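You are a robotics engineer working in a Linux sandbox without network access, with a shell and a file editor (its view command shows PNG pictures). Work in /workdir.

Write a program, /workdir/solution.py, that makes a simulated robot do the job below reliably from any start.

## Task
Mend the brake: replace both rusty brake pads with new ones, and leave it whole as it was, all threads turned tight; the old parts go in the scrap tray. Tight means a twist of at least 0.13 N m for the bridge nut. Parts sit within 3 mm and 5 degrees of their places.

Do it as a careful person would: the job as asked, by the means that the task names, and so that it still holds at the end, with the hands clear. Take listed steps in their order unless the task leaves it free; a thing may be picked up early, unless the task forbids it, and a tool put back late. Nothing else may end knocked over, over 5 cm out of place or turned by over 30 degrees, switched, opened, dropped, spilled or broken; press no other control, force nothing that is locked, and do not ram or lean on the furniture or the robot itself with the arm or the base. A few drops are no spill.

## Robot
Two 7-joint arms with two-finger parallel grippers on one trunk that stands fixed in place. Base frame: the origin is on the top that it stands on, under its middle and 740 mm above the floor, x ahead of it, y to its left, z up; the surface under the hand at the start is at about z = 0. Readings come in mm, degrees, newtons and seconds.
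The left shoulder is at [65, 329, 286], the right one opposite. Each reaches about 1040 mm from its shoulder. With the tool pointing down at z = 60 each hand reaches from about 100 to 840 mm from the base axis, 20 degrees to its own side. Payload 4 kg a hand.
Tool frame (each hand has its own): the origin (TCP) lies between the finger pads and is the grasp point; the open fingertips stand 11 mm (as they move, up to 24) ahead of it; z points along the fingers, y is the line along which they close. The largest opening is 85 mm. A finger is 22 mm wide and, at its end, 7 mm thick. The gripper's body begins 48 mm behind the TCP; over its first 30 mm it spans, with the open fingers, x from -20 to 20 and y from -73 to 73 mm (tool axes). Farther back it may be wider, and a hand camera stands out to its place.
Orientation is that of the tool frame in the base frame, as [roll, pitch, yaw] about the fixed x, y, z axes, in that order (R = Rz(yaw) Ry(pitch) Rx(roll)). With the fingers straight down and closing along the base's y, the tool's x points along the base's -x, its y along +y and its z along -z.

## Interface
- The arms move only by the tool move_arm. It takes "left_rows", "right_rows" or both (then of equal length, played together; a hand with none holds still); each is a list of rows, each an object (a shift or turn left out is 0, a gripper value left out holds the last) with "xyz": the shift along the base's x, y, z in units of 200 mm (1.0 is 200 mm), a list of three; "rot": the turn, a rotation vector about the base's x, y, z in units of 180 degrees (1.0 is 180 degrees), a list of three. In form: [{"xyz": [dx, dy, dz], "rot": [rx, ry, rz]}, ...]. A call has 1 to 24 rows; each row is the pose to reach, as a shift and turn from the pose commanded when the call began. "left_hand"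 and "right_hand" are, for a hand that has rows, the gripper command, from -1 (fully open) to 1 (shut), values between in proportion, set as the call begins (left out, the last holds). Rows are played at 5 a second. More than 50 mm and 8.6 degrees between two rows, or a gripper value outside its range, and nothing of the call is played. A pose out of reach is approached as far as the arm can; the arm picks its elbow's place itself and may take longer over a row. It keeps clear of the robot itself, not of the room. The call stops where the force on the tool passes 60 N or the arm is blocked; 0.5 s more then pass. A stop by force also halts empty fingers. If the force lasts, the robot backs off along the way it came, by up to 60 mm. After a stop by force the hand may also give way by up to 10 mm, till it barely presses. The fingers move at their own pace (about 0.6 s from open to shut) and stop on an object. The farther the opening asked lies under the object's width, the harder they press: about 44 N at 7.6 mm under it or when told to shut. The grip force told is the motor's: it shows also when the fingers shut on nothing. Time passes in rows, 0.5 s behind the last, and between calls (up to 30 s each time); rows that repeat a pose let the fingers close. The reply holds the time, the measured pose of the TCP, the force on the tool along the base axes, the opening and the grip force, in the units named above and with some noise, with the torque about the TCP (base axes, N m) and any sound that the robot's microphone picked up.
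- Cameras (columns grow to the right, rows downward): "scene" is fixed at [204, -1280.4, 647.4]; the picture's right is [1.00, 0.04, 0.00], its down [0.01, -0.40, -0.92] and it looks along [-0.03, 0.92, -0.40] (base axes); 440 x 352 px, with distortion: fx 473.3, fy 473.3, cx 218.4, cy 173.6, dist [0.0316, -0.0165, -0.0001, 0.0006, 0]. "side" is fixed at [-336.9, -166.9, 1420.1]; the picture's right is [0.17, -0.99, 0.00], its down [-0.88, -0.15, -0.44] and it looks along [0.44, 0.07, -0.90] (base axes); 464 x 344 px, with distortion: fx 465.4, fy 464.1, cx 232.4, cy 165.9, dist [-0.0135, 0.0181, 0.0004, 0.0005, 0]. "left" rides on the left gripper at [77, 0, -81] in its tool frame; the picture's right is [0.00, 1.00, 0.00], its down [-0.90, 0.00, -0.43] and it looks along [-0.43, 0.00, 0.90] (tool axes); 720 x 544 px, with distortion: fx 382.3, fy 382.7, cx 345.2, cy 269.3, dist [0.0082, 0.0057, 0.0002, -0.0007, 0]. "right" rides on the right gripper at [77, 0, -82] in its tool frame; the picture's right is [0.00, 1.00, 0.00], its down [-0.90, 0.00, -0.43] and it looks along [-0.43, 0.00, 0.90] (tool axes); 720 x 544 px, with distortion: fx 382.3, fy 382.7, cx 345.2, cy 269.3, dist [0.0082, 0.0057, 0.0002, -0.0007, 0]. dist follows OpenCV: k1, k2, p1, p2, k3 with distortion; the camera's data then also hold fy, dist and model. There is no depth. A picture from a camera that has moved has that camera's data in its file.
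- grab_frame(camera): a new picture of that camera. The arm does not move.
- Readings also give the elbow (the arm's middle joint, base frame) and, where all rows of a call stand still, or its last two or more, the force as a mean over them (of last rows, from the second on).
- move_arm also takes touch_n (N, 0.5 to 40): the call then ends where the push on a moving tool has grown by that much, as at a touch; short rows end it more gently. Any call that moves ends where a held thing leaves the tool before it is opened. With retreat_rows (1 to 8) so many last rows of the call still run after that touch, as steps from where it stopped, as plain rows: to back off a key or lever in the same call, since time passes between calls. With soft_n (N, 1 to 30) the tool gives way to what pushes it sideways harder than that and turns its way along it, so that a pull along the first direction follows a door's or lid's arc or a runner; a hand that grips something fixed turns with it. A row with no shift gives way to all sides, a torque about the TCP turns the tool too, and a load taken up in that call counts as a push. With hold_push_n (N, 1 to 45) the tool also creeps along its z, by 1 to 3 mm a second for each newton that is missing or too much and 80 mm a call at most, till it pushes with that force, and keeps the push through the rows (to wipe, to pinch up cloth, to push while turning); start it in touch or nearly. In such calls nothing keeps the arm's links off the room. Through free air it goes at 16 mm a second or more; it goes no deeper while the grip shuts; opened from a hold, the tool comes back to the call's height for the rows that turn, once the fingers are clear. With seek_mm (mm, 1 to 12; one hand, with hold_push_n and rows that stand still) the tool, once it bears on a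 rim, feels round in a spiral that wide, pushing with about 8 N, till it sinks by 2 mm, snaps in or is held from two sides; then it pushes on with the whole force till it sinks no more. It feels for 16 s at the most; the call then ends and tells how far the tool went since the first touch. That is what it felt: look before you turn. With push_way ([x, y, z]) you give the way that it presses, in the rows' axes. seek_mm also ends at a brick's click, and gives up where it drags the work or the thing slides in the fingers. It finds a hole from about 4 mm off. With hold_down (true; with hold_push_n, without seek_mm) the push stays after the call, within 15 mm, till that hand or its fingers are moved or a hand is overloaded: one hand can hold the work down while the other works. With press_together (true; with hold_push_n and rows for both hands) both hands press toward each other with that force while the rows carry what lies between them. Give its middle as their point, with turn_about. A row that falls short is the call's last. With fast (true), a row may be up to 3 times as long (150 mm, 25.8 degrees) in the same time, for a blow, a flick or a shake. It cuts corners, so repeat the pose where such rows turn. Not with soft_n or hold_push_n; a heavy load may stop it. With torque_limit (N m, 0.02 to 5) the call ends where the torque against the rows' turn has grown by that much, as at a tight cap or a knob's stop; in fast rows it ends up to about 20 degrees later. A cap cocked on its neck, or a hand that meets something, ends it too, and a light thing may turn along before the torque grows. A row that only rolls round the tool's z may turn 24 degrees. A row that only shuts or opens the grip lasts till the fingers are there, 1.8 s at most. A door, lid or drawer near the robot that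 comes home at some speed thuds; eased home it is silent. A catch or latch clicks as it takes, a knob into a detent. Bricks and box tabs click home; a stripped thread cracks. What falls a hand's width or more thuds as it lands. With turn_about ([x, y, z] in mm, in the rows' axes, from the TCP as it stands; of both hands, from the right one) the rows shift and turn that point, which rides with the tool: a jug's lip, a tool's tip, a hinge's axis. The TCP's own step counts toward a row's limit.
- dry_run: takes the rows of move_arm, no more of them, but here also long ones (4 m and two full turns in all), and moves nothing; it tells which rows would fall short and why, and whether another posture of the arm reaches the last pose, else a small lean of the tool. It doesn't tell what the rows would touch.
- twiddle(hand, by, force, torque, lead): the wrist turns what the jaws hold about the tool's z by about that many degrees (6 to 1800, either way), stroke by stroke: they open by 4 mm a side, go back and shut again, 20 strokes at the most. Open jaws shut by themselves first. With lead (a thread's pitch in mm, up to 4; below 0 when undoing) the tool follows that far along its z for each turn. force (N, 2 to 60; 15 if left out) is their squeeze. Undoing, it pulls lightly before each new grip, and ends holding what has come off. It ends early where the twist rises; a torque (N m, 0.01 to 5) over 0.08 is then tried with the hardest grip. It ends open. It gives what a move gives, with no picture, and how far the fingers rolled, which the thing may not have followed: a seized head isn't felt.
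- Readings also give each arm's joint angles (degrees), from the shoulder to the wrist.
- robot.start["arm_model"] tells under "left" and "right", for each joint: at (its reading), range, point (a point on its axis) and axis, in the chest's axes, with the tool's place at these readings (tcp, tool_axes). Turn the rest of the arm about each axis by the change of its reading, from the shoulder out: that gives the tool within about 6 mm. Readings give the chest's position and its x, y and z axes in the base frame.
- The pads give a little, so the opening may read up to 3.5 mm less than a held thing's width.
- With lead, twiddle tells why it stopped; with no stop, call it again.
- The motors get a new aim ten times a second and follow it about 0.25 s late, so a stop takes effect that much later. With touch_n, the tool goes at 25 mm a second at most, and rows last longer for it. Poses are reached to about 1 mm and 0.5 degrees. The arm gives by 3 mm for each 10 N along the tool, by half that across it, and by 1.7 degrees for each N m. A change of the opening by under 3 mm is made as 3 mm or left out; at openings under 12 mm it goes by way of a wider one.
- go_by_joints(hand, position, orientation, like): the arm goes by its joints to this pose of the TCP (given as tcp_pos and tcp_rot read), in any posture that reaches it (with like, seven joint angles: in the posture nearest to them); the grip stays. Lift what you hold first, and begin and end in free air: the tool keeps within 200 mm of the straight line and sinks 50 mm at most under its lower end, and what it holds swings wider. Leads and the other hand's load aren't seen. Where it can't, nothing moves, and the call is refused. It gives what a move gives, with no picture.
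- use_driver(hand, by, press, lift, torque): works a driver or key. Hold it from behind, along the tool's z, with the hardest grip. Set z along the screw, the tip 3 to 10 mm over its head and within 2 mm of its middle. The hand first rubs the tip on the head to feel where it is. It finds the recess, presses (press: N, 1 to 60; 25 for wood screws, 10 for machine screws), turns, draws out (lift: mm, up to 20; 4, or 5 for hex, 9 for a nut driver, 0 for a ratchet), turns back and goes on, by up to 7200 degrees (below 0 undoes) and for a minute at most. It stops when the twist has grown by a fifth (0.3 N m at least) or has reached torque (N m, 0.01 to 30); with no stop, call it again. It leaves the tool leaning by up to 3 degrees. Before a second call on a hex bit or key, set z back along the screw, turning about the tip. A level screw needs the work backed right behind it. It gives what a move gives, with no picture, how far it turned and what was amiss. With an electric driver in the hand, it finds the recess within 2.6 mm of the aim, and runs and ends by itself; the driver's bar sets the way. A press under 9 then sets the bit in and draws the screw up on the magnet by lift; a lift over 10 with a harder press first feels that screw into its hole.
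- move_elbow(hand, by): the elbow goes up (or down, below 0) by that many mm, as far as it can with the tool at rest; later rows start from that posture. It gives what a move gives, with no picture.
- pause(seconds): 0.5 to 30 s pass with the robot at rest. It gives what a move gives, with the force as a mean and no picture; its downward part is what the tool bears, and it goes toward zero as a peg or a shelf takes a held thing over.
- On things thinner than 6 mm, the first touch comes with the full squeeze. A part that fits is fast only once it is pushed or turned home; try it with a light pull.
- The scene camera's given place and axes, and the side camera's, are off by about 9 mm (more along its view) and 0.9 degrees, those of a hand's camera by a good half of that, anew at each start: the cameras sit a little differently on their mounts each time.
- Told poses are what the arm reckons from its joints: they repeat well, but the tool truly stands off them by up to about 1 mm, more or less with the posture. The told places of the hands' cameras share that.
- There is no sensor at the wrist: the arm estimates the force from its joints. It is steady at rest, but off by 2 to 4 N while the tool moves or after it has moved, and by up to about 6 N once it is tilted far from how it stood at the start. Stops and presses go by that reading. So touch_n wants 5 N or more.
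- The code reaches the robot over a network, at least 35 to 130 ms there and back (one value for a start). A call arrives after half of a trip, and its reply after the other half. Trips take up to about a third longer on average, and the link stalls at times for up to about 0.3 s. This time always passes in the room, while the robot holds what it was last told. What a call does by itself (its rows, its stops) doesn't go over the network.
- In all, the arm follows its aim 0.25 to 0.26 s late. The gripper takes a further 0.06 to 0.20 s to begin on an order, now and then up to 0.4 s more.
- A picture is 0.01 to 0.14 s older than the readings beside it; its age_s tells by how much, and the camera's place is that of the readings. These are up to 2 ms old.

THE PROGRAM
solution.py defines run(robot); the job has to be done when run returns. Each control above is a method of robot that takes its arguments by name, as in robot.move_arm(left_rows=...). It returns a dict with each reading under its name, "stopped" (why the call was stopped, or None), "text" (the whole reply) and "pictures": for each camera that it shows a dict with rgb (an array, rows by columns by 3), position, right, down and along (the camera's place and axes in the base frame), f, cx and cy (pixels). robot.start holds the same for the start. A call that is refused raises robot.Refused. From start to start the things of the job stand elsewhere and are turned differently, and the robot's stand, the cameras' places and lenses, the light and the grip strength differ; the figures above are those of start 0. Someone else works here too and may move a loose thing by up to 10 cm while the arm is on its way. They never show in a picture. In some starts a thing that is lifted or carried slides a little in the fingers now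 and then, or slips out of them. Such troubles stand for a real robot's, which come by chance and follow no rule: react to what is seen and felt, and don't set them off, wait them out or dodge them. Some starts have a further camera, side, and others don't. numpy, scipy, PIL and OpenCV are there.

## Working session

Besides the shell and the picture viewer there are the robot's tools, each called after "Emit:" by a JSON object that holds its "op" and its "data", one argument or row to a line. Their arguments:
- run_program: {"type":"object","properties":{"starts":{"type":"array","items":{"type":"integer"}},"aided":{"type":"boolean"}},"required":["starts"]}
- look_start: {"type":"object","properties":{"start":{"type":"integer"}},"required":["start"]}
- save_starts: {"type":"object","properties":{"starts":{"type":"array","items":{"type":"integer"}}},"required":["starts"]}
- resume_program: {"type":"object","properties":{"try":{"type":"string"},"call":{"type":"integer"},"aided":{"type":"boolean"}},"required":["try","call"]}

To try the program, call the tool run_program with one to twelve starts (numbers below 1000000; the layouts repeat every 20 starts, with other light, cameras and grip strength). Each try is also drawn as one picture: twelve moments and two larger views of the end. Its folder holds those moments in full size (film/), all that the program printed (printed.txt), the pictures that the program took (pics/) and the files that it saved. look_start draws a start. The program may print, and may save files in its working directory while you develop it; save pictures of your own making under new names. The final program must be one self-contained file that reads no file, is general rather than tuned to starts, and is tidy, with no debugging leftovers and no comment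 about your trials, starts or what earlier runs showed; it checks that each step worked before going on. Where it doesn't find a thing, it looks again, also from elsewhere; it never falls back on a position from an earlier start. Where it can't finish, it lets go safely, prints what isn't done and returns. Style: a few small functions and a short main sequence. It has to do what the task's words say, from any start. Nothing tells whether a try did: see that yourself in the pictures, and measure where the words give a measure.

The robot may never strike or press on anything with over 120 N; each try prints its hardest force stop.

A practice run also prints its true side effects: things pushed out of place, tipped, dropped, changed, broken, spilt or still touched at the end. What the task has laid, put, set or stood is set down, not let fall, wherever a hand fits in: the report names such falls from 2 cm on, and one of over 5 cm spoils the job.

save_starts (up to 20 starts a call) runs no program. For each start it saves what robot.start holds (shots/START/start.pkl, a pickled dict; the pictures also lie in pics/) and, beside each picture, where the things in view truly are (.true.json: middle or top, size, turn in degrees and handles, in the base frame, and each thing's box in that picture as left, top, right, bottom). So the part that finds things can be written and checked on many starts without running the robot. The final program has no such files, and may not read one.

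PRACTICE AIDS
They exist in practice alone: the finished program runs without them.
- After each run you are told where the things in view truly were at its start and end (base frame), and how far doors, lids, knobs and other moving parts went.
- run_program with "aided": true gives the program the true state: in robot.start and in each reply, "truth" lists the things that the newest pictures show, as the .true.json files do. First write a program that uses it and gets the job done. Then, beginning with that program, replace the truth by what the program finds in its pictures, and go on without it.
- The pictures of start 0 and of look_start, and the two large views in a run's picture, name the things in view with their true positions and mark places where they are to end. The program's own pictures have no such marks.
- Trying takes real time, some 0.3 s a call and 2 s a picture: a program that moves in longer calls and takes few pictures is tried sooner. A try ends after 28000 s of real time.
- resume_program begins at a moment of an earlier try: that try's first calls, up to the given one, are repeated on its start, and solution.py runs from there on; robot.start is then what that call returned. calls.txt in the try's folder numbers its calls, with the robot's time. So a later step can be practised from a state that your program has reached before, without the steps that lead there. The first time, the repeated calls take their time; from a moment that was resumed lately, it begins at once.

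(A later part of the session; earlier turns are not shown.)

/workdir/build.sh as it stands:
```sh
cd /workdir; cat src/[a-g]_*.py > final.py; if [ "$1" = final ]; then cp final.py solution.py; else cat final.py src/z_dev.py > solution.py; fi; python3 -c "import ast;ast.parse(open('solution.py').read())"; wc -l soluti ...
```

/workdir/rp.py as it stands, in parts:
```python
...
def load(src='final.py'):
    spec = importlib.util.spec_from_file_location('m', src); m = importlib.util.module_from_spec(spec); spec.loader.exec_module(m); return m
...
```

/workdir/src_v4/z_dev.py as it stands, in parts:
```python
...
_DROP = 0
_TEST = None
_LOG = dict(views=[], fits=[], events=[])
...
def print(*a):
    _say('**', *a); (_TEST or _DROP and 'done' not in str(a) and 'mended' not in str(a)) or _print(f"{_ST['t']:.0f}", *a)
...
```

View /workdir/runs/038_start59/film.png

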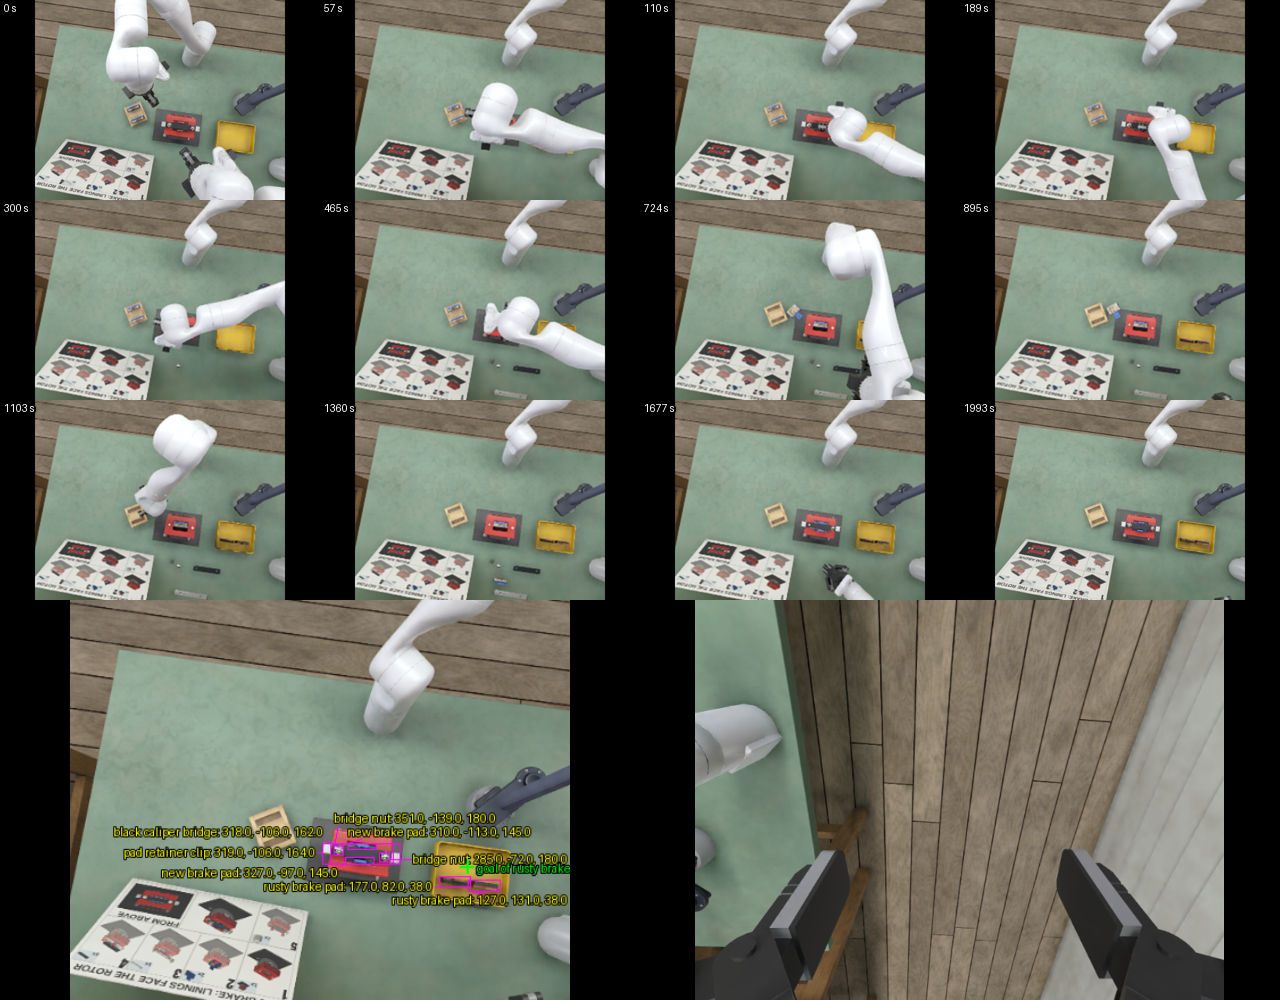

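```bash
cd /workdir; cat src/b_shapes.py; cat t33.py
```

```text
# ---------------------------------------------------------------- shapes

TINTS = {'red': (1, -.5, -.5), 'blue': (-.8, 0, .8), 'yellow': (.4, .4, -.8),
         'black': (-.4, -.4, -.4), 'not red': (-1, .5, .5)}


class Solid:
    """A convex piece. If it is drawn, its outline is sought where its tint falls off, or else at any edge.

    A face that glints is drawn only while it is turned up.
    """

    def __init__(self, points, colour=None, drawn=True, glints=False):
        self.points, self.colour, self.drawn, self.glints = np.array(points, float), colour, drawn, glints
        self.tint = (.4, .4, .4) if glints else TINTS.get(colour, (0, 0, 0))
        self.flat = np.ptp(self.points, axis=0).min() == 0
        self.planes = None if self.flat else np.unique(ConvexHull(self.points).equations.round(4), axis=0)

    def holds_any(self, points):
        return not self.flat and (points @ self.planes[:, :3].T + self.planes[:, 3] < -1).all(1).any()

    def showing(self, pose):
        """The corners of the faces that show its colour. Steep faces of steel mirror what is round them instead."""
        if self.colour != 'steel':
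            return self.points
        if self.flat:
            axis = np.ptp(self.points, axis=0).argmin()
            return self.points if pose[2, axis] * np.sign(self.points[0, axis] - 1) > .4 else []
        faces = self.planes[self.planes[:, :3] @ pose[2, :3] > .4]
        return self.points[(np.abs(self.points @ faces[:, :3].T + faces[:, 3]) < .1).any(1)]


def box(xs, ys, zs):
    return list(itertools.product(xs, ys, zs))


def ring(radius, z, x=0, y=0, sides=20):
    return [(x + radius * np.cos(a), y + radius * np.sin(a), z) for a in np.arange(sides) * 2 * np.pi / sides]


def corners(shape):
    return np.vstack([solid.points for solid in shape])


def gripper_shape(opening):
    w = opening / 2
    tip = np.sqrt(57.15 ** 2 - (w - 5) ** 2) - 32.1
    return [Solid(np.array(points) * (1, side, 1)) for side in (-1, 1) for points in (
        box((-11, 11), (w, w + 7), (tip, tip - 38)) + box((-8, 8), [w + 16], (tip - 8, tip - 38)),
        box((-14, 14), (w + 2, w + 25), [tip - 33]) + box((-20, 20), (5, 75), [-60]))]


@lru_cache
def hand_points(opening):
    """Points all over the fingers, the camera and the wrist."""
    pieces = [solid.points for solid in gripper_shape(opening)]
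    pieces += [box((55, 95), (-18, 18), (-115, -75)), box((-20, 20), (-65, 65), (-60, -85)),
               box((-65, -30), (-20, 20), (-85, -130)), box((30, 80), (-50, 50), (-165, -205)),
               ring(45, -85, sides=8) + ring(50, -360, sides=8)]
    return np.vstack([np.linspace(a, b, 4) for piece in pieces for a, b in itertools.combinations(piece, 2)])


def pad_shape(colour):
    return [Solid(box((-30, 30), (-7, -2), (0, 40)), colour), Solid(box((-12, 12), (-7, -2), (40, 68)), colour),
            Solid(box((-27, 27), (-2, 7), (2, 38)))]


WRIST = (0, 0, -309)
STUDS = (-47, 47)
STAND = [Solid(box((-61.5, 61.5), (-41.3, 41.3), (104, 153.8)), 'red'),
         Solid(box((-30.8, 30.8), (-19.6, 19.6), [154]), 'not red'),
         Solid(box((-110.2, 110.2), (-70.2, 80.2), (0, 7.5)), 'black'),
         Solid(box((-41, 41), (42, 56), (0, 138)), 'black', drawn=False),
         Solid(box((-72, 72), (-5, 5), (25, 125)), 'steel', drawn=False),
         *[Solid(ring(7, 7, x, 46, 8) + ring(7, 14, x, 46, 8), 'steel', drawn=False) for x in (-56, 56)],
         *[Solid(ring(4, 154, x) + ring(4, 179, x) + ring(3.3, 180, x), 'steel') for x in STUDS]]
BRIDGE = [Solid(box((-62, 62), (-11, 11), (0, 12)), 'black'), *[Solid(ring(5, 12, x)) for x in STUDS]]
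CLIP = [Solid(box((-78, 78), (-10, 10), (0, 2)), 'steel'), Solid(box((-78, 78), [10], (0, 2)), 'steel', glints=True),
        *[Solid(box((s * 76, s * 78), (-10, 10), (0, 20)), 'steel') for s in (-1, 1)],
        *[Solid(box((s * 76, s * 78), [10], (2, 20)), 'steel', glints=True) for s in (-1, 1)],
        *[Solid(ring(5, 2, x)) for x in STUDS]]
NUT = [Solid(ring(9.9, 0, sides=6) + ring(9.9, 20.5, sides=6)), Solid(box((-4.95, 4.95), [8.6], (.5, 20)), 'steel'),
       Solid(ring(9.9, 20.5, sides=6), 'steel'), Solid(ring(9.9, 0, sides=6), 'steel', glints=True),
       Solid(ring(7, 19, sides=12) + ring(5.5, 22, sides=12) + ring(2, 24, sides=12), 'steel', drawn=False)]
TRAY = [Solid([p for x, y, _ in box((-75, 75), (-55, 55), [0])
               for p in ring(10, 35, x, y, 8) + ring(5, 0, x, y, 8)], 'yellow')]
TRAY_WALLS = [Solid(box(xs, ys, (0, 35))) for s in (-1, 1)
              for xs, ys in (((s * 79, s * 85), (-65, 65)), ((-85, 85), (s * 59, s * 65)))]

NUT_SEATS = [at(x, 0, 168) for x in STUDS]
PAD_SEATS = [at(0, -12, 111), at(0, 12, 111, 180)]
CLIP_SEAT, BRIDGE_SEAT = at(z=154), at(z=156)
NUT_FREE = 175.5


# ---------------------------------------------------------------- parts, and the ways to hold them

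Rest = namedtuple('Rest', 'pose period holds')
ACROSS, ALONG = (0, 180), (90, 270)
LEANS, SLANTS = (0, -15, 15, -30, 30), (0, -20, 20, -40, 40, -50, 50)
PLAY = 12


class Hold(namedtuple('Hold', 'pose width spare', defaults=[False])):
    @property
    def opening(self):
        return self.width + (PLAY / 2 if self.spare else PLAY)


def holds(x, y, floor, width, headings, leans=(0,)):
    """Tool poses with the fingertips at x and y and their lowest corner at the height floor."""
    return [Hold(tool(x, y, floor + 11 * (np.cos(slant) + abs(np.sin(slant))), heading, lean) @ at(z=-13), width)
            for heading in headings for lean, slant in zip(leans, np.radians(leans))]


def spare_holds(xs, *details):
    """Holds that get a part out of a tight place but are not fit for its seat."""
    return [hold._replace(spare=True) for x in xs for hold in holds(x, *details)]


class Part:
    """A thing of the job. It lies on the table (no holder), in the tray, sits on the stand, or rides in a hand.

    Its rests are the ways in which it can lie, upright first. Each is given by its roll, the turn after which
    it looks the same again, and the holds that take it there. Its seat guides it over its depth. Its lead
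    tells how far the views favour its pose over the one turned end for end.
    """

    def __init__(self, name, colour, shape, *rests, depth=0, body=None):
        self.name, self.colour, self.shape, self.depth, self.body = name, colour, shape, depth, body or shape
        self.holder, self.offset, self.seat, self.known, self.lead, self.missed = None, None, None, False, 0, []
        self.rolls = [rest[0] for rest in rests]
        self.rests = [Rest(pose, period, [hold._replace(pose=inv(pose) @ hold.pose) for hold in grips])
                      for pose, (_, period, grips) in zip(map(self.rolled, self.rolls), rests)]
        self.low, self.high = corners(shape).min(0), corners(shape).max(0)
        self.size = (self.high - self.low).max()
        self.movable, self.long = bool(self.rests[0].holds), self.size > 100

    def rolled(self, roll, pitch=0):
        """The pose in which the part, turned so, touches the floor, centred unless it is upright."""
        pose = moved((0, 0, 0, roll, 0, 0)) @ moved((0, 0, 0, 0, pitch, 0))
        ys, zs = place(pose, corners(self.shape[:3]))[:, 1], place(pose, corners(self.shape))[:, 2]
        return at(0, -(ys.min() + ys.max()) / 2 * (roll != 0), -zs.min()) @ pose

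    def tumbles(self):
        """Ways to lie askew."""
        pitches = (0, -15, 15) if self.long else (0, -30, 30, -60, 60, -90, 90)
        rolls = range(min(self.rolls), max(self.rolls) + 1, 30)
        return [Rest(self.rolled(roll, pitch), 360, []) for roll in rolls for pitch in pitches]

    def meets(self, points):
        points = place(inv(self.pose), points)
        points = points[((points > self.low) & (points < self.high)).all(1)]
        return any(solid.holds_any(points) for solid in self.body)

    @property
    def pose(self):
        return self.offset if self.holder is None else self.holder.pose @ self.offset

    def put(self, pose, holder=None):
        self.holder, self.offset, self.known = holder, pose if holder is None else inv(holder.pose) @ pose, True

    def lose(self):
        self.put(self.pose)
        self.known, self.lead = False, .05

    def rest_of(self, pose):
        return max(self.rests, key=lambda rest: rest.pose[2, :3] @ pose[2, :3])

    @property
    def rest(self):
        return self.rest_of(self.pose)

    @property
    def upright(self):
        return self.rest is self.rests[0]

    @property
    def upside_down(self):
        return self.pose[2, 2] < -.7

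    def tilt(self, pose):
        return lean_of(pose @ inv(self.rest_of(pose).pose))

    @property
    def level(self):
        return self.tilt(self.pose) < 3

    @property
    def holds(self):
        return [hold for rest in self.rests if rest is self.rest or self.tilt(self.pose) > 20 for hold in rest.holds]

    def distrust(self, hold):
        """What it counts against a hold that it has missed before, or that others on the same faces have."""
        alike = [other for other in self.missed if other.width == hold.width]
        return 15 * sum(other is hold for other in alike) ** 2 + 60 * len(alike[1:])

    def base(self, pose):
        """The level frame right under the part in this pose."""
        under = pose @ inv(self.rest_of(pose).pose)
        return at(*under[:3, 3], yaw_of(under))

    def either_way(self, pose):
        """This pose and, unless that is the same, the one turned end for end about the part's main piece."""
        middle = at(*place(pose, corners(self.shape[:2]).mean(0)))
        return [pose, nudged(pose, middle, (0, 0, 0, 0, 0, 180))][:1 + (self.rest_of(pose).period == 360)]

    def same(self, pose, other):
        """Whether the part lies about alike in these two poses."""
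        steps = [step_of(inv(pose) @ alike) for alike in self.turns(other)]
        return any(norm(step[:3]) < 12 and norm(step[3:]) < 40 for step in steps)

    def turns(self, pose):
        """All poses in which the upright part looks as it does in this one."""
        return [pose @ at(yaw=yaw) for yaw in range(0, 360, self.rests[0].period)]


def make_nut():
    flats = range(0, 360, 60)
    standing = holds(0, 0, 3.5, 17, flats) + spare_holds([0], 0, 9, 17, flats, (0, -25, 25))
    standing += spare_holds([0], 0, 15.5, 18, flats)
    lying = holds(0, -8, 2, 19.8, ALONG, SLANTS) + holds(0, -2.5, 2, 24, ACROSS, LEANS)
    lying += spare_holds((-5, 5), -2.5, 2, 24, ACROSS) + spare_holds([0], -1, 2, 29, range(45, 360, 90), LEANS)
    bore_up = holds(0, 0, 9, 17, flats, (0, -25, 25))
    return Part('bridge nut', 'steel', NUT, (0, 60, standing), (90, 360, lying), (180, 60, bore_up), depth=4.5)


def make_bridge():
    flat = holds(-27, 0, 2, 22, [0]) + holds(27, 0, 2, 22, [180]) + spare_holds((-50, 0, 50), 0, 2, 22, ACROSS, LEANS)
    on_edge = holds(0, 0, 13, 12, ACROSS) + spare_holds((-50, 0, 50), 0, 11, 12, ACROSS, LEANS)
    return Part('bridge', 'black', BRIDGE, (0, 180, flat), (90, 180, on_edge), depth=24)


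def make_clip():
    flat = holds(-74, 0, 1.3, 20, [0]) + holds(74, 0, 1.3, 20, [180])
    flat += spare_holds((-74, 74), 0, 5, 20, ACROSS, LEANS) + spare_holds((-77, 77), 0, 5, 2, ALONG, LEANS)
    on_edge = holds(0, 9, 13, 2, ACROSS) + spare_holds((-30, 0, 30, -60, 60), 9, 11, 2, ACROSS, LEANS)
    arched = holds(0, 0, 13, 20, ACROSS) + spare_holds((-70, -35, 35, 70), 0, 11, 20, ACROSS, LEANS)
    return Part('clip', 'steel', CLIP, (0, 180, flat), (90, 360, on_edge), (180, 180, arched), depth=26)


def make_pad(name, colour):
    standing = holds(0, -4.5, 47, 5, ACROSS, (*LEANS, -60, 60, -90, 90)) + holds(0, -4.5, 47, 24, ALONG, LEANS)
    lying = [(90 * s, 360, holds(0, -26 * s, floor, 24, ALONG, SLANTS) + spare_holds([0], 14 * s, 2, 60, ALONG, SLANTS)
              + spare_holds([0], 0, floor, 68, ACROSS, SLANTS) + spare_holds((-25, 25), 14 * s, 2, 40, ACROSS, SLANTS))
             for s, floor in ((1, 1.2), (-1, 2))]
    return Part(name, colour, pad_shape(colour), (0, 360, standing), *lying, depth=43)
# t33.py RUN t0 t1 [cols]: all pictures of a clean run between two times
import sys,glob,os
from PIL import Image, ImageDraw
run,t0,t1=sys.argv[1],float(sys.argv[2]),float(sys.argv[3]); C=int(sys.argv[4]) if len(sys.argv)>4 else 4
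calls=[l.split() for l in open(f'runs/{run}/calls.txt')]
fs=sorted([f for f in glob.glob(f'runs/{run}/pics/*.png') if '/000_' not in f],key=lambda f:int(os.path.basename(f).split('_')[0]))
gr=[c for c in calls if c[3]=='grab_frame']; S=[(c,f) for c,f in zip(gr,fs) if t0<=float(c[1])<=t1]
W=1600//C; H=W*544//720; im=Image.new('RGB',(W*C,H*-(-len(S)//C)))
for k,(c,f) in enumerate(S):
    p=Image.open(f).resize((W,H)); ImageDraw.Draw(p).text((4,4),f'{os.path.basename(f)[:-4]} #{c[0]} t{c[1]}',fill='yellow'); im.paste(p,(k%C*W,k//C*H))
im.save('v/o.png')
```

```bash
cd /workdir; head -3 runs/038_start59/calls.txt; awk '$2>680 && $2<1300' runs/038_start59/calls.txt | awk '$4=="go_by_joints"{print $1,$2,$4}' | tr '\n' ';'; python3 t33.py 038_start59 690 860 5; cat rp.py | head -50
```

```text
1 0.8 s move_arm
2 7.9 s go_by_joints
3 13.9 s move_arm
409 685.9 go_by_joints;423 711.5 go_by_joints;424 712.3 go_by_joints;438 735.2 go_by_joints;452 760.8 go_by_joints;453 761.5 go_by_joints;467 784.8 go_by_joints;471 798.4 go_by_joints;491 842.2 go_by_joints;492 842.9 go_by_joints;505 862.3 go_by_joints;520 893.8 go_by_joints;521 894.6 go_by_joints;534 915.2 go_by_joints;549 947.0 go_by_joints;550 947.8 go_by_joints;563 968.6 go_by_joints;578 999.1 go_by_joints;579 999.9 go_by_joints;592 1023.0 go_by_joints;596 1037.8 go_by_joints;611 1070.4 go_by_joints;612 1071.2 go_by_joints;626 1091.5 go_by_joints;641 1126.2 go_by_joints;642 1127.0 go_by_joints;656 1148.1 go_by_joints;684 1199.7 go_by_joints;707 1242.6 go_by_joints;708 1243.4 go_by_joints;722 1266.6 go_by_joints;"""Replay helper for runs of the clean build: rebuild views from the saved pictures."""
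import json, glob, os, sys, numpy as np, importlib.util
from PIL import Image
def load(src='final.py'):
    spec = importlib.util.spec_from_file_location('m', src); m = importlib.util.module_from_spec(spec); spec.loader.exec_module(m); return m
def pic(run, name):
    j = json.load(open(f'runs/{run}/pics/{name}.json')); j['rgb'] = np.array(Image.open(f'runs/{run}/pics/{name}.png').convert('RGB')); return j
def cam(m, j):
    c = np.eye(4); c[:3] = np.column_stack([j[k] for k in ('right', 'down', 'along', 'position')]); return m.moved(m.step_of(c))
class FakeArm:
    def __init__(s, m):
        c = np.eye(4); c[:3] = np.column_stack([[0, 1, 0], [-.9026, 0, -.4305], [-.4305, 0, .9026], [77, 0, -81.3]])
        s.told = m.moved(m.step_of(c)); s.mount = s.told.copy(); s.opening = 85; s.load = None; s.side = 'left'
def setup(m, run, x, y, yaw):
    b = m.Bench.__new__(m.Bench); old = m.Arm; m.Arm = lambda *a: FakeArm(m)
    b.__init__(type('R', (), dict(start={}))); m.Arm = old
    arm = b.arm
    def view(i, opening=85):
        j = pic(run, f'{i:03d}_left'); arm.pose = cam(m, j) @ m.inv(arm.told); arm.opening = opening; return m.View(j, arm)
    b.stand.put(m.at(x, y, 0, yaw))
    for part, seat in zip([b.clip, b.bridge, *b.nuts, *b.old_pads], [m.CLIP_SEAT, m.BRIDGE_SEAT, *m.NUT_SEATS, *m.PAD_SEATS]): b.seat(part, seat)
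    ids = sorted(int(os.path.basename(f)[:3]) for f in glob.glob(f'runs/{run}/pics/*_left.png'))[2:6]
    views, starts = [], []
    for i in ids:
        v = view(i); views.append(v); v.hiders[1:] = [(p.body, p.pose) for p in b.others(b.stand)]
        rough = m.sweep(v, m.STAND, b.stand.pose, b.stand.pose, (16, 16, 0, 0, 0, 0))
        starts.append(b.match(v, b.stand, rough, (4, 4, 0, 0, 0, 2), (5, 5, 6, 1, 1, 2), m.above(b.stand.pose, 154))[1])
    q, pose = m.fit(views, m.STAND, b.stand.pose, b.stand.pose, (20, 20, 0, 0, 0, 5), (5, 5, 6, 1, 1, 1), starts)
    b.stand.put(pose); print('calibrated', round(q, 2), m.step_of(pose).round(1))
    return b, view
```

View /workdir/v/o.png

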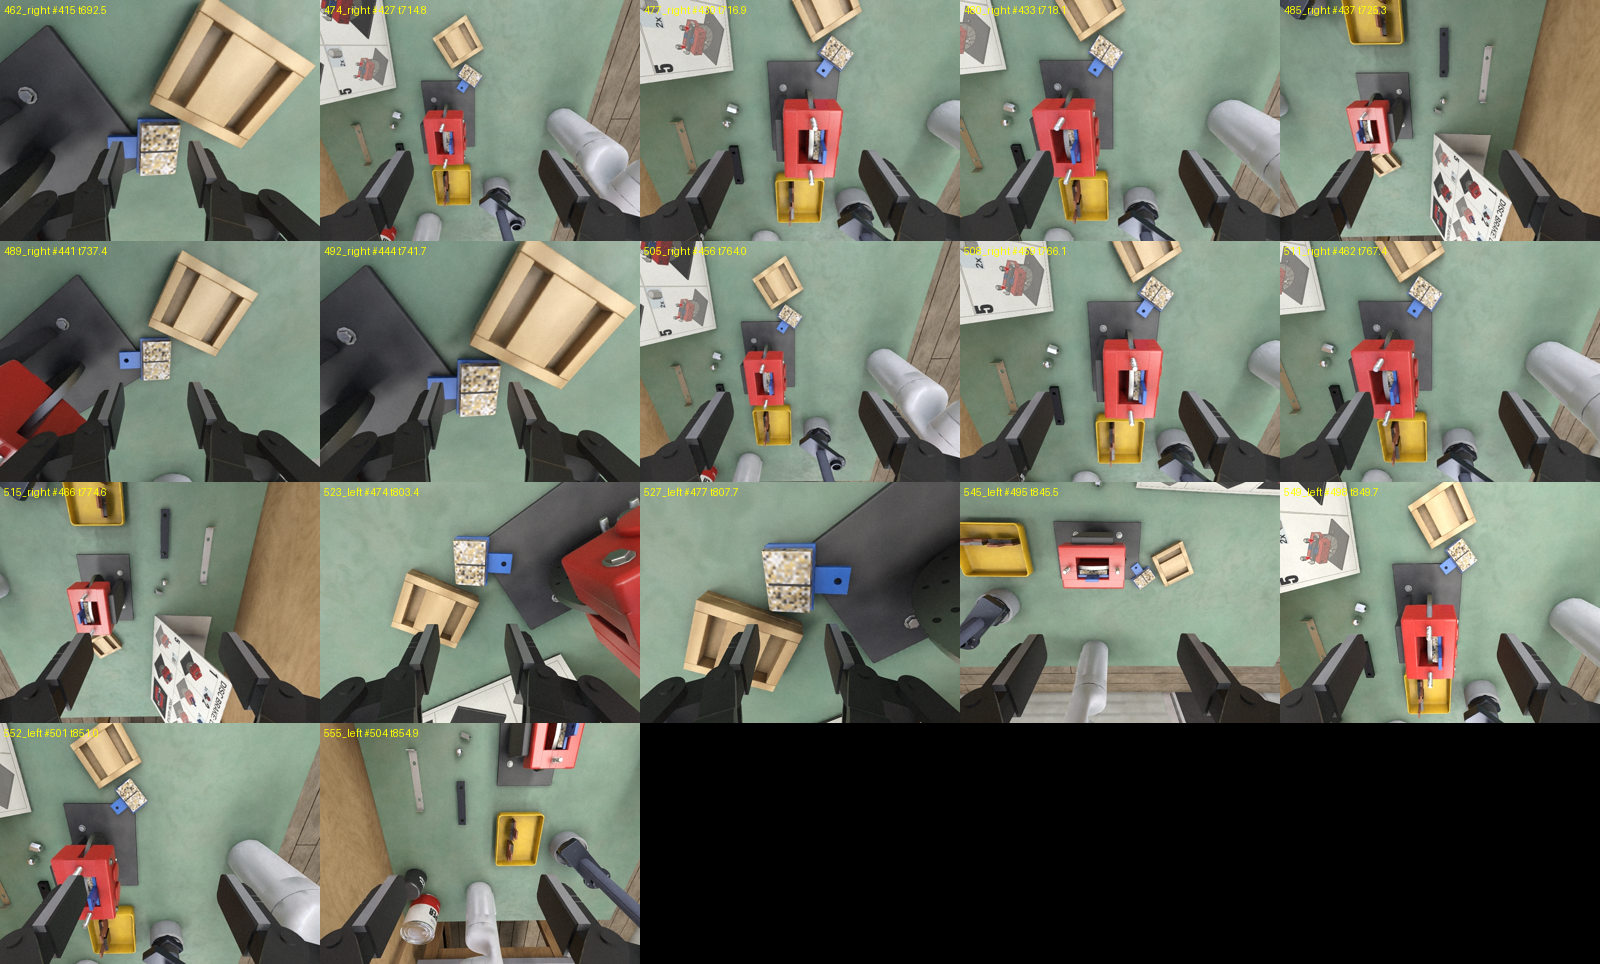

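Emit:
{"op": "save_starts", "data": {
  "starts": [59]
}}

```text
shots/59: start.pkl, pics/000_scene.true.json, pics/000_right.true.json, pics/000_left.true.json, pics/000_side.true.json
```

```bash
cd /workdir; awk '$1>=385 && $1<=424' runs/038_start59/calls.txt | awk '{printf "%s %s %s; ", $1,$2,$4}'; ls runs/038_start59; ls runs/038_start59/pics | grep -E "^4[2-6].*png" | tr '\n' ' '; cat ev.py
```

```text
385 640.4 move_arm; 386 640.5 grab_frame; 387 641.8 move_arm; 388 643.0 move_arm; 389 644.9 move_arm; 390 645.9 move_arm; 391 646.9 move_arm; 392 656.9 move_arm; 393 658.0 move_arm; 394 659.4 go_by_joints; 395 660.2 go_by_joints; 396 660.2 dry_run; 397 662.6 move_arm; 398 662.6 grab_frame; 399 663.4 dry_run; 400 664.9 move_arm; 401 664.9 grab_frame; 402 665.0 dry_run; 403 666.9 move_arm; 404 667.0 grab_frame; 405 668.5 dry_run; 406 674.0 move_arm; 407 674.8 move_arm; 408 674.9 grab_frame; 409 685.9 go_by_joints; 410 686.0 dry_run; 411 688.1 move_arm; 412 688.2 grab_frame; 413 689.1 move_arm; 414 692.5 move_arm; 415 692.5 grab_frame; 416 693.9 move_arm; 417 695.0 move_arm; 418 696.8 move_arm; 419 697.9 move_arm; 420 699.0 move_arm; 421 709.0 move_arm; 422 710.1 move_arm; 423 711.5 go_by_joints; 424 712.3 go_by_joints; calls.txt
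film
film.png
pics
printed.txt
solution.py
420_right.png 424_right.png 428_right.png 431_right.png 444_right.png 447_right.png 450_right.png 454_right.png 459_right.png 462_right.png import pickle,sys,numpy as np
np.set_printoptions(precision=1,suppress=True,linewidth=220)
L=pickle.load(open(f'runs/{sys.argv[1]}/log.pkl','rb')); a,b=int(sys.argv[2]),int(sys.argv[3])
for e in L['events']:
    if a<=e['n']<=b:
        r=e['r']; kw=dict(e['kw']); side='right' if any(k.startswith('right') for k in kw) else 'left'
        rows=kw.pop(side+'_rows',None); rs=f"{rows[0]}x {np.array(rows[1]['xyz'])*200} {np.array(rows[1]['rot'])*180}" if rows else ''
        kw={k:(round(v,2) if isinstance(v,float) else v) for k,v in kw.items()}
        if side+'_tcp_pos' in r: print(e['n'],f"{r['t']:.0f}",e['k'][:4],side[0],rs,kw or '','->',np.array(r[side+'_tcp_pos']),'yaw',r[side+'_tcp_rot'][2],'F',np.array(r[side+'_force']),'Tz',r[side+'_wrist_torque'][2],'w',r[side+'_gripper_width'],(r['stopped'] or '')[:40])
        else: print(e['n'],e['k'],kw)
```

```bash
cd /workdir; sed -i "s/^_TEST = None/_TEST = 'resume'/; s/^_RES = .*/_RES = (59, 1, 'newpad')/" src/z_dev.py; sh build.sh
```

```text
1659 solution.py
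```

Emit:
{"op": "resume_program", "data": {
  "try": "038_start59",
  "call": 395,
  "aided": true
}}

```text
start 59: the program ran to its end; ended at 1147 s after 327 calls; force stops 0; side effects: none; picture: runs/040_start59/film.png
truly, at the start (base frame, mm): new brake pad middle [433.0, -299.0, 42.0], turned -14.0 degrees; new brake pad middle [447.0, -245.0, 42.0], turned -14.0 degrees; pad retainer clip middle [318.0, -106.0, 164.0], turned -45.0 degrees; black caliper bridge middle [318.0, -106.0, 162.0], turned -45.0 degrees; bridge nut middle [285.0, -73.0, 180.0], turned -45.0 degrees; bridge nut middle [351.0, -139.0, 180.0], turned -45.0 degrees; rusty brake pad middle [310.0, -114.0, 145.0], turned -45.0 degrees; rusty brake pad middle [326.0, -98.0, 145.0], turned 135.0 degrees; scrap top [134.0, 92.0, 4.0], turned -45.0 degrees; brake stand middle [322.0, -103.0, 90.0], turned -45.0 degrees; slotted pad block middle [440.0, -272.0, 11.0], turned -14.0 degrees
truly, at the end (base frame, mm): new brake pad middle [313.0, -119.0, 145.0], turned -45.0 degrees; new brake pad middle [329.0, -102.0, 145.0], turned 135.0 degrees; pad retainer clip middle [460.0, 176.0, 10.0], turned -45.0 degrees; black caliper bridge middle [332.0, 133.0, 6.0], turned -45.0 degrees; bridge nut middle [426.0, 40.0, 12.0], turned 165.0 degrees; bridge nut middle [436.0, 4.0, 9.0], turned -66.0 degrees; rusty brake pad middle [177.0, 82.0, 38.0], turned -45.0 degrees; rusty brake pad middle [127.0, 131.0, 38.0], turned 135.0 degrees; scrap top [134.0, 92.0, 4.0], turned -45.0 degrees
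True
```

```bash
cd /workdir; grep -v "search\|  fit\|  load" runs/040_start59/trace.txt | cut -c1-190 | sed -n '/mount/,$p' | head -70
```

```text
806 #114 ===== mount new pad cpu 34
820 #125 measure new pad 1.38 tilt 0 [140 -67  15] err [0.3 1.9 0. ] rest1 TILT 81
820 #126   dry right hand would fall short: row 4 (row 4: joint 6, 7 at its end (1 is at the shoulder); short by 20.0 mm and 69.0 degrees; another posture of the arm reaches the last pose)
835 #131 choose right new pad w40 rest1>1 lean 0>0 twist -6 97 [140 -67  15] [-257  279    7] cpu 42
847 #140 ** the fingers did not shut squarely on the new pad
869 #154 measure new pad 1.47 tilt 0 [139 -68  15] err [-0.1  1.9  0. ] rest1 TILT 81
885 #160 choose right new pad w40 rest1>1 lean 0>0 twist -6 97 [139 -68  15] [-257  279    7] cpu 50
897 #169 ** the fingers did not shut squarely on the new pad
918 #183 measure new pad 1.41 tilt 0 [140 -68  15] err [0.2 1.7 0. ] rest1 TILT 81
918 #184   dry right hand would fall short: row 4 (row 4: joint 6, 7 at its end (1 is at the shoulder); short by 19.0 mm and 69.0 degrees; another posture of the arm reaches the last pose)
960 #200 calibrated left [ 72.02   0.18 -76.74 -20.43 -19.77  88.36] err [-0.1 -0.   0. ] -0.0
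960 #201 choose left new pad w40 rest1>1 lean 0>0 twist -109 -30 [140 -67  15] [-242  282    7] cpu 58
973 #211 MOVED slotted pad block [440.0, -272.0, 11.0] [438.0, -248.0, 11.0] -14.0
977 #215 MOVED slotted pad block [438.0, -250.0, 11.0] [443.0, -253.0, 11.0] -13.0
979 #215 ** the fingers did not shut squarely on the new pad
1008 #230 measure new pad 1.32 tilt 0 [133 -74  15] err [0.  0.8 0. ] rest1 TILT 84
1020 #235 choose left new pad w60 rest1>1 lean 0>0 twist -35 61 [133 -74  15] [-250  284    7] cpu 67
1036 #245   took new pad 57.6 [ 0.1  0.  -0.8]
1044 #248   !! left hand out of reach, approached as far as the arm can: row 4 (row 4: joint 4 at its end (1 is at the shoulder); short by 45.0 mm and 0.0 degrees)
1044 #248 ** the left arm did not get to [ 380. -290.  261.]
1045 #249   !! left hand out of reach, approached as far as the arm can: row 2 (row 2: joint 4 at its end (1 is at the shoulder); short by 10.0 mm and 0.0 degrees)
1046 #250   !! left hand out of reach, approached as far as the arm can: row 2 (row 2: joint 4 at its end (1 is at the shoulder); short by 10.0 mm and 0.0 degrees)
1047 #251   !! left hand out of reach, approached as far as the arm can: row 2 (row 2: joint 4 at its end (1 is at the shoulder); short by 8.0 mm and 0.0 degrees)
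1048 #252   !! left hand out of reach, approached as far as the arm can: row 2 (row 2: joint 4 at its end (1 is at the shoulder); short by 7.0 mm and 0.0 degrees)
1049 #253   !! left hand out of reach, approached as far as the arm can: row 2 (row 2: joint 4 at its end (1 is at the shoulder); short by 7.0 mm and 0.0 degrees)
1056 #259 choose left new pad w58 rest1>1 lean 0>0 twist -3 -14 [-100  149  402] [-36 240   7] cpu 70
1075 #273   dry left hand would fall short: row 6 (row 6: joint 6 at its end (1 is at the shoulder); short by 15.0 mm and 10.0 degrees; another posture of the arm reaches the last pose)
1075 #274 choose left new pad w24 rest1>0 lean 20>70 twist -21 -39 [-36 241   7] [-250  250    0] cpu 76
1087 #284   took new pad 24.0 [ 0.9  0.1 -0.4]
1098 #290   !! the left forearm leant on something, up to 8 N
1099 #291   !! the left forearm leant on something, up to 29 N | stopped in row 4 (left hand): the arm was blocked; 
1101 #292   !! the left forearm leant on something, up to 75 N | stopped in row 6 (left hand): the arm was blocked (forearm on something outside); 
1102 #293   !! the left forearm leant on something, up to 46 N
1105 #295   !! the left forearm leant on something, up to 7 N
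1112 #299 choose left new pad w5 rest0>0 lean 0>0 twist 4 13 [-246  249    1] [  0  12 111] cpu 79
1124 #309   took new pad 4.8 [ 1.9 -1.4  0.9]
1138 #320 inserted new pad 112.4 [-0.9  0.5  0.4]
1139 #323   sits new pad True [0.85, 0.67, 0.62] err [ 0.3 -0.3  0.2] 0.3
1139 #323 ===== get_clear cpu 81
```

```bash
cd /workdir; python3 ev.py 040_start59 132 141 | cut -c1-220; echo; python3 ev.py 040_start59 204 216 | cut -c1-220; echo; python3 ev.py 040_start59 285 298 | cut -c1-220; python3 - <<'E'
import pickle,numpy as np
L=pickle.load(open('runs/040_start59/log.pkl','rb'))
for e in L['events']:
    if 286<=e['n']<=297 and 'left_elbow' in e['r']: print(e['n'],e['r']['left_elbow'],e['r']['left_joint angles'],e['r']['left_tcp_rot'])
E
grep -l "leant" runs/*/trace.txt | while read f; do echo $f $(grep -c leant $f) $(grep -o "up to [0-9]* N" $f | awk '{print $3}' | sort -n | tail -1); done
```

```text
132 837 move r 8x [  79.8  -27.4 -306.3] [  0.    0.2 -14. ] {'right_hand': -0.08} -> [ 390.3 -227.   143.6] yaw 11.0 F [1.5 1.3 1.2] Tz 0.02 w 46.0 
133 grab_frame {'camera': 'right'}
134 838 move r 1x [-1.3  1.2 -1.6] [-0.2 -0.3  2.9]  -> [ 389.  -225.8  142. ] yaw 13.8 F [ 1.  -0.3  0.7] Tz 0.03 w 46.0 
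135 841 move r 14x [ -0.  -0. -68.] [-0. -0. -0.] {'touch_n': 10} -> [ 388.8 -225.8   73.9] yaw 13.8 F [ 1.4  0.9 -1.3] Tz 0.0 w 46.0 
136 grab_frame {'camera': 'right'}
137 843 move r 1x [-0.1 -1.4 -1.9] [ 0.4 -0.  -0.5]  -> [ 389.3 -227.5   72.4] yaw 13.5 F [ 1.   1.1 -0.6] Tz -0.02 w 46.0 
138 844 move r 3x [ -0.   -0.  -13.4] [-0. -0. -0.] {'touch_n': 10} -> [ 388.4 -227.5   59. ] yaw 13.5 F [0.  0.7 0.5] Tz -0.01 w 46.0 
139 846 move r 6x [  0.  -0. -25.] [0. 0. 0.] {'touch_n': 10} -> [ 388.8 -227.7   43.4] yaw 13.5 F [1.4 1.3 1.4] Tz -0.16 w 46.0 stopped in row 6 (right hand): the force
140 847 move r 2x [ 0.  -0.  -9.4] [0. 0. 0.] {'touch_n': 10} -> [ 388.8 -227.4   43.4] yaw 13.5 F [0.9 1.9 2.6] Tz -0.2 w 46.0 stopped in row 2 (right hand): the force
141 848 move r 1x [0. 0. 0.] [0. 0. 0.] {'right_hand': -0.36} -> [ 388.7 -227.5   43.3] yaw 13.5 F [1.3 1.6 0.3] Tz -0.19 w 58.1 

204 964 move l 1x [-0.  -1.4 -1.7] [-0.2 -0.2 -2.5]  -> [ 390.  -228.5  141.6] yaw -171.6 F [-0.1  0.2  0.9] Tz 0.17 w 46.0 
205 967 move l 14x [ -0.   -0.  -67.6] [-0. -0. -0.] {'touch_n': 10} -> [ 389.4 -228.    73.7] yaw -171.6 F [0.8 0.  4. ] Tz 0.19 w 46.0 
206 grab_frame {'camera': 'left'}
207 969 move l 1x [ 0.2 -0.1 -1.7] [ 0.1  0.1 -0.6]  -> [ 389.4 -228.2   71.8] yaw -172.1 F [0.  1.2 2.3] Tz 0.3 w 46.0 
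208 970 move l 3x [ -0.   -0.  -12.8] [-0. -0. -0.] {'touch_n': 10} -> [ 390.2 -228.6   59.6] yaw -172.1 F [0.  0.4 1.9] Tz 0.18 w 46.0 
209 972 move l 6x [ -0.    0.  -25.6] [0. 0. 0.] {'touch_n': 10} -> [ 390.5 -232.1   41.9] yaw -172.2 F [-0.5 -1.8 11. ] Tz 0.13 w 46.9 
210 973 move l 2x [-0.   0.  -7.9] [0. 0. 0.] {'touch_n': 10} -> [ 391.1 -235.8   40. ] yaw -172.2 F [ 0.4 -5.6 17.7] Tz 0.12 w 48.0 
211 974 move l 2x [-0.  0. -6.] [0. 0. 0.] {'touch_n': 10} -> [ 391.4 -230.6   24.6] yaw -172.0 F [ 2.9 -1.   6.2] Tz 0.28 w 49.3 
212 975 move l 2x [ 0.  -0.   9.4] [-0. -0. -0.] {'touch_n': 10} -> [ 390.5 -227.5   30. ] yaw -172.1 F [1.4 0.3 3.8] Tz 0.03 w 48.4 
213 976 move l 1x [ 0. -0.  4.] [0. 0. 0.] {'touch_n': 10} -> [ 390.  -228.2   34. ] yaw -172.1 F [0.9 0.3 1.8] Tz 0.1 w 47.5 
214 977 move l 1x [-0.4  0.1  0. ] [-0.1  0.2 -0.1]  -> [ 390.1 -228.2   34. ] yaw -172.6 F [1.  0.6 2.1] Tz 0.01 w 48.0 
215 979 move l 1x [0. 0. 0.] [0. 0. 0.] {'left_hand': 1.0} -> [ 390.8 -230.8   42.2] yaw -172.4 F [ 1.4  0.5 12.6] Tz 0.12 w 0.0 
216 981 move l 1x [0. 0. 0.] [0. 0. 0.] {'left_hand': 0.53} -> [ 390.7 -230.5   43.6] yaw -172.4 F [ 0.6 -0.3  2.5] Tz 0.12 w 20.0 

285 1089 move l 6x [ 0.  0. 25.] [0. 0. 0.] {'touch_n': 15} -> [417.7 134.6  52.7] yaw -44.9 F [ 0.8 -0.3 -3.1] Tz 0.01 w 24.0 
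286 1090 move l 5x [  0.    0.  210.2] [ 0. -0.  0.]  -> [417.5 135.5 263.7] yaw -44.9 F [ 0.3  0.5 -0.7] Tz 0.06 w 24.0 
287 grab_frame {'camera': 'left'}
288 1095 move l 18x [-105.3   93.9 -139.5] [ 88.3  23.6 -47.2]  -> [312.6 228.9 123.3] yaw -104.8 F [-4.3 -1.3 -0.8] Tz -0.2 w 24.0 
289 grab_frame {'camera': 'left'}
290 1098 move l 1x [ -0.4   1.5 -37. ] [ 1.2 -0.5 -0.3]  -> [312.1 230.3  87.2] yaw -104.9 F [-4.2 -1.3 -0.4] Tz -0.37 w 24.0 
291 1099 move l 8x [ -0.   -0.  -28.9] [-0. -0. -0.] {'touch_n': 5} -> [312.  228.9  80.8] yaw -104.7 F [-1.8 -0.4 -1.6] Tz 0.14 w 24.0 stopped in row 4 (left hand): the arm wa
292 1101 move l 6x [ -0.   -0.  -22.5] [-0. -0. -0.] {'touch_n': 5} -> [314.1 225.   65.4] yaw -102.4 F [-3.   0.9  0.2] Tz -0.31 w 24.0 stopped in row 6 (left hand): the arm wa
293 1102 move l 2x [-0.  -0.  -7.1] [-0. -0. -0.] {'touch_n': 5} -> [314.2 225.6  64.9] yaw -102.5 F [-3.9 -1.5 -0.2] Tz -0.26 w 24.0 stopped in row 2 (left hand): the force 
294 1103 move l 1x [0. 0. 0.] [0. 0. 0.] {'left_hand': 0.15} -> [314.3 225.7  64.9] yaw -102.5 F [-4.  -1.3  0.3] Tz -0.26 w 36.1 
295 1105 move l 2x [ -5.  -17.8  37.5] [-0. -0.  0.]  -> [308.7 207.7 101.5] yaw -102.5 F [-3.  -2.8 -1.7] Tz -0.19 w 36.1 
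296 grab_frame {'camera': 'left'}
297 1109 move l 6x [  0.    0.  278.5] [-0. -0.  0.]  -> [309.  208.7 380.3] yaw -102.4 F [-3.4 -2.3 -0.2] Tz -0.24 w 36.1 
298 1112 go_b l  {'hand': 'left', 'position': [310, 200, 450], 'orientation': [180, 0, -25], 'like': [30, 0, 0, 85, 0, 95, 0]} -> [310.5 200.2 450.2] yaw -25.1 F [ 1.4  0.9 -1. ] Tz 0.03 w 36.1 
286 [90.0, 320.9, 705.1] [25.8, 4.2, 3.2, 114.5, -11.1, 43.3, 29.1] [-179.9, -19.9, -44.9]
288 [225.8, 40.0, 542.1] [61.2, 52.5, -4.6, 111.7, 39.2, 82.2, 7.7] [179.9, 67.7, -104.8]
290 [233.1, 14.9, 505.1] [62.1, 58.7, -3.9, 110.5, 40.1, 79.6, 4.6] [-179.7, 69.2, -104.9]
291 [233.0, 13.1, 501.0] [62.2, 59.3, -3.9, 110.3, 40.2, 79.0, 4.2] [-179.4, 68.9, -104.7]
292 [235.9, 6.8, 491.0] [62.3, 60.8, -3.8, 109.5, 40.6, 77.3, 2.8] [-177.0, 67.8, -102.4]
293 [235.9, 7.1, 490.0] [62.2, 61.0, -3.8, 109.5, 40.7, 77.2, 2.8] [-177.1, 67.8, -102.5]
294 [235.9, 7.1, 490.0] [62.2, 61.0, -3.8, 109.5, 40.7, 77.2, 2.8] [-177.0, 67.8, -102.5]
295 [222.8, 20.0, 520.1] [63.2, 56.3, -5.0, 108.2, 38.6, 82.6, 5.6] [-177.0, 67.8, -102.5]
297 [147.9, 182.8, 670.1] [60.9, 24.2, -7.8, 99.2, 40.2, 114.9, 31.3] [-177.0, 67.6, -102.4]
runs/016_start13/trace.txt 3 71
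runs/018_start24/trace.txt 6 73
runs/029_start57/trace.txt 4 13
runs/040_start59/trace.txt 5 75
```

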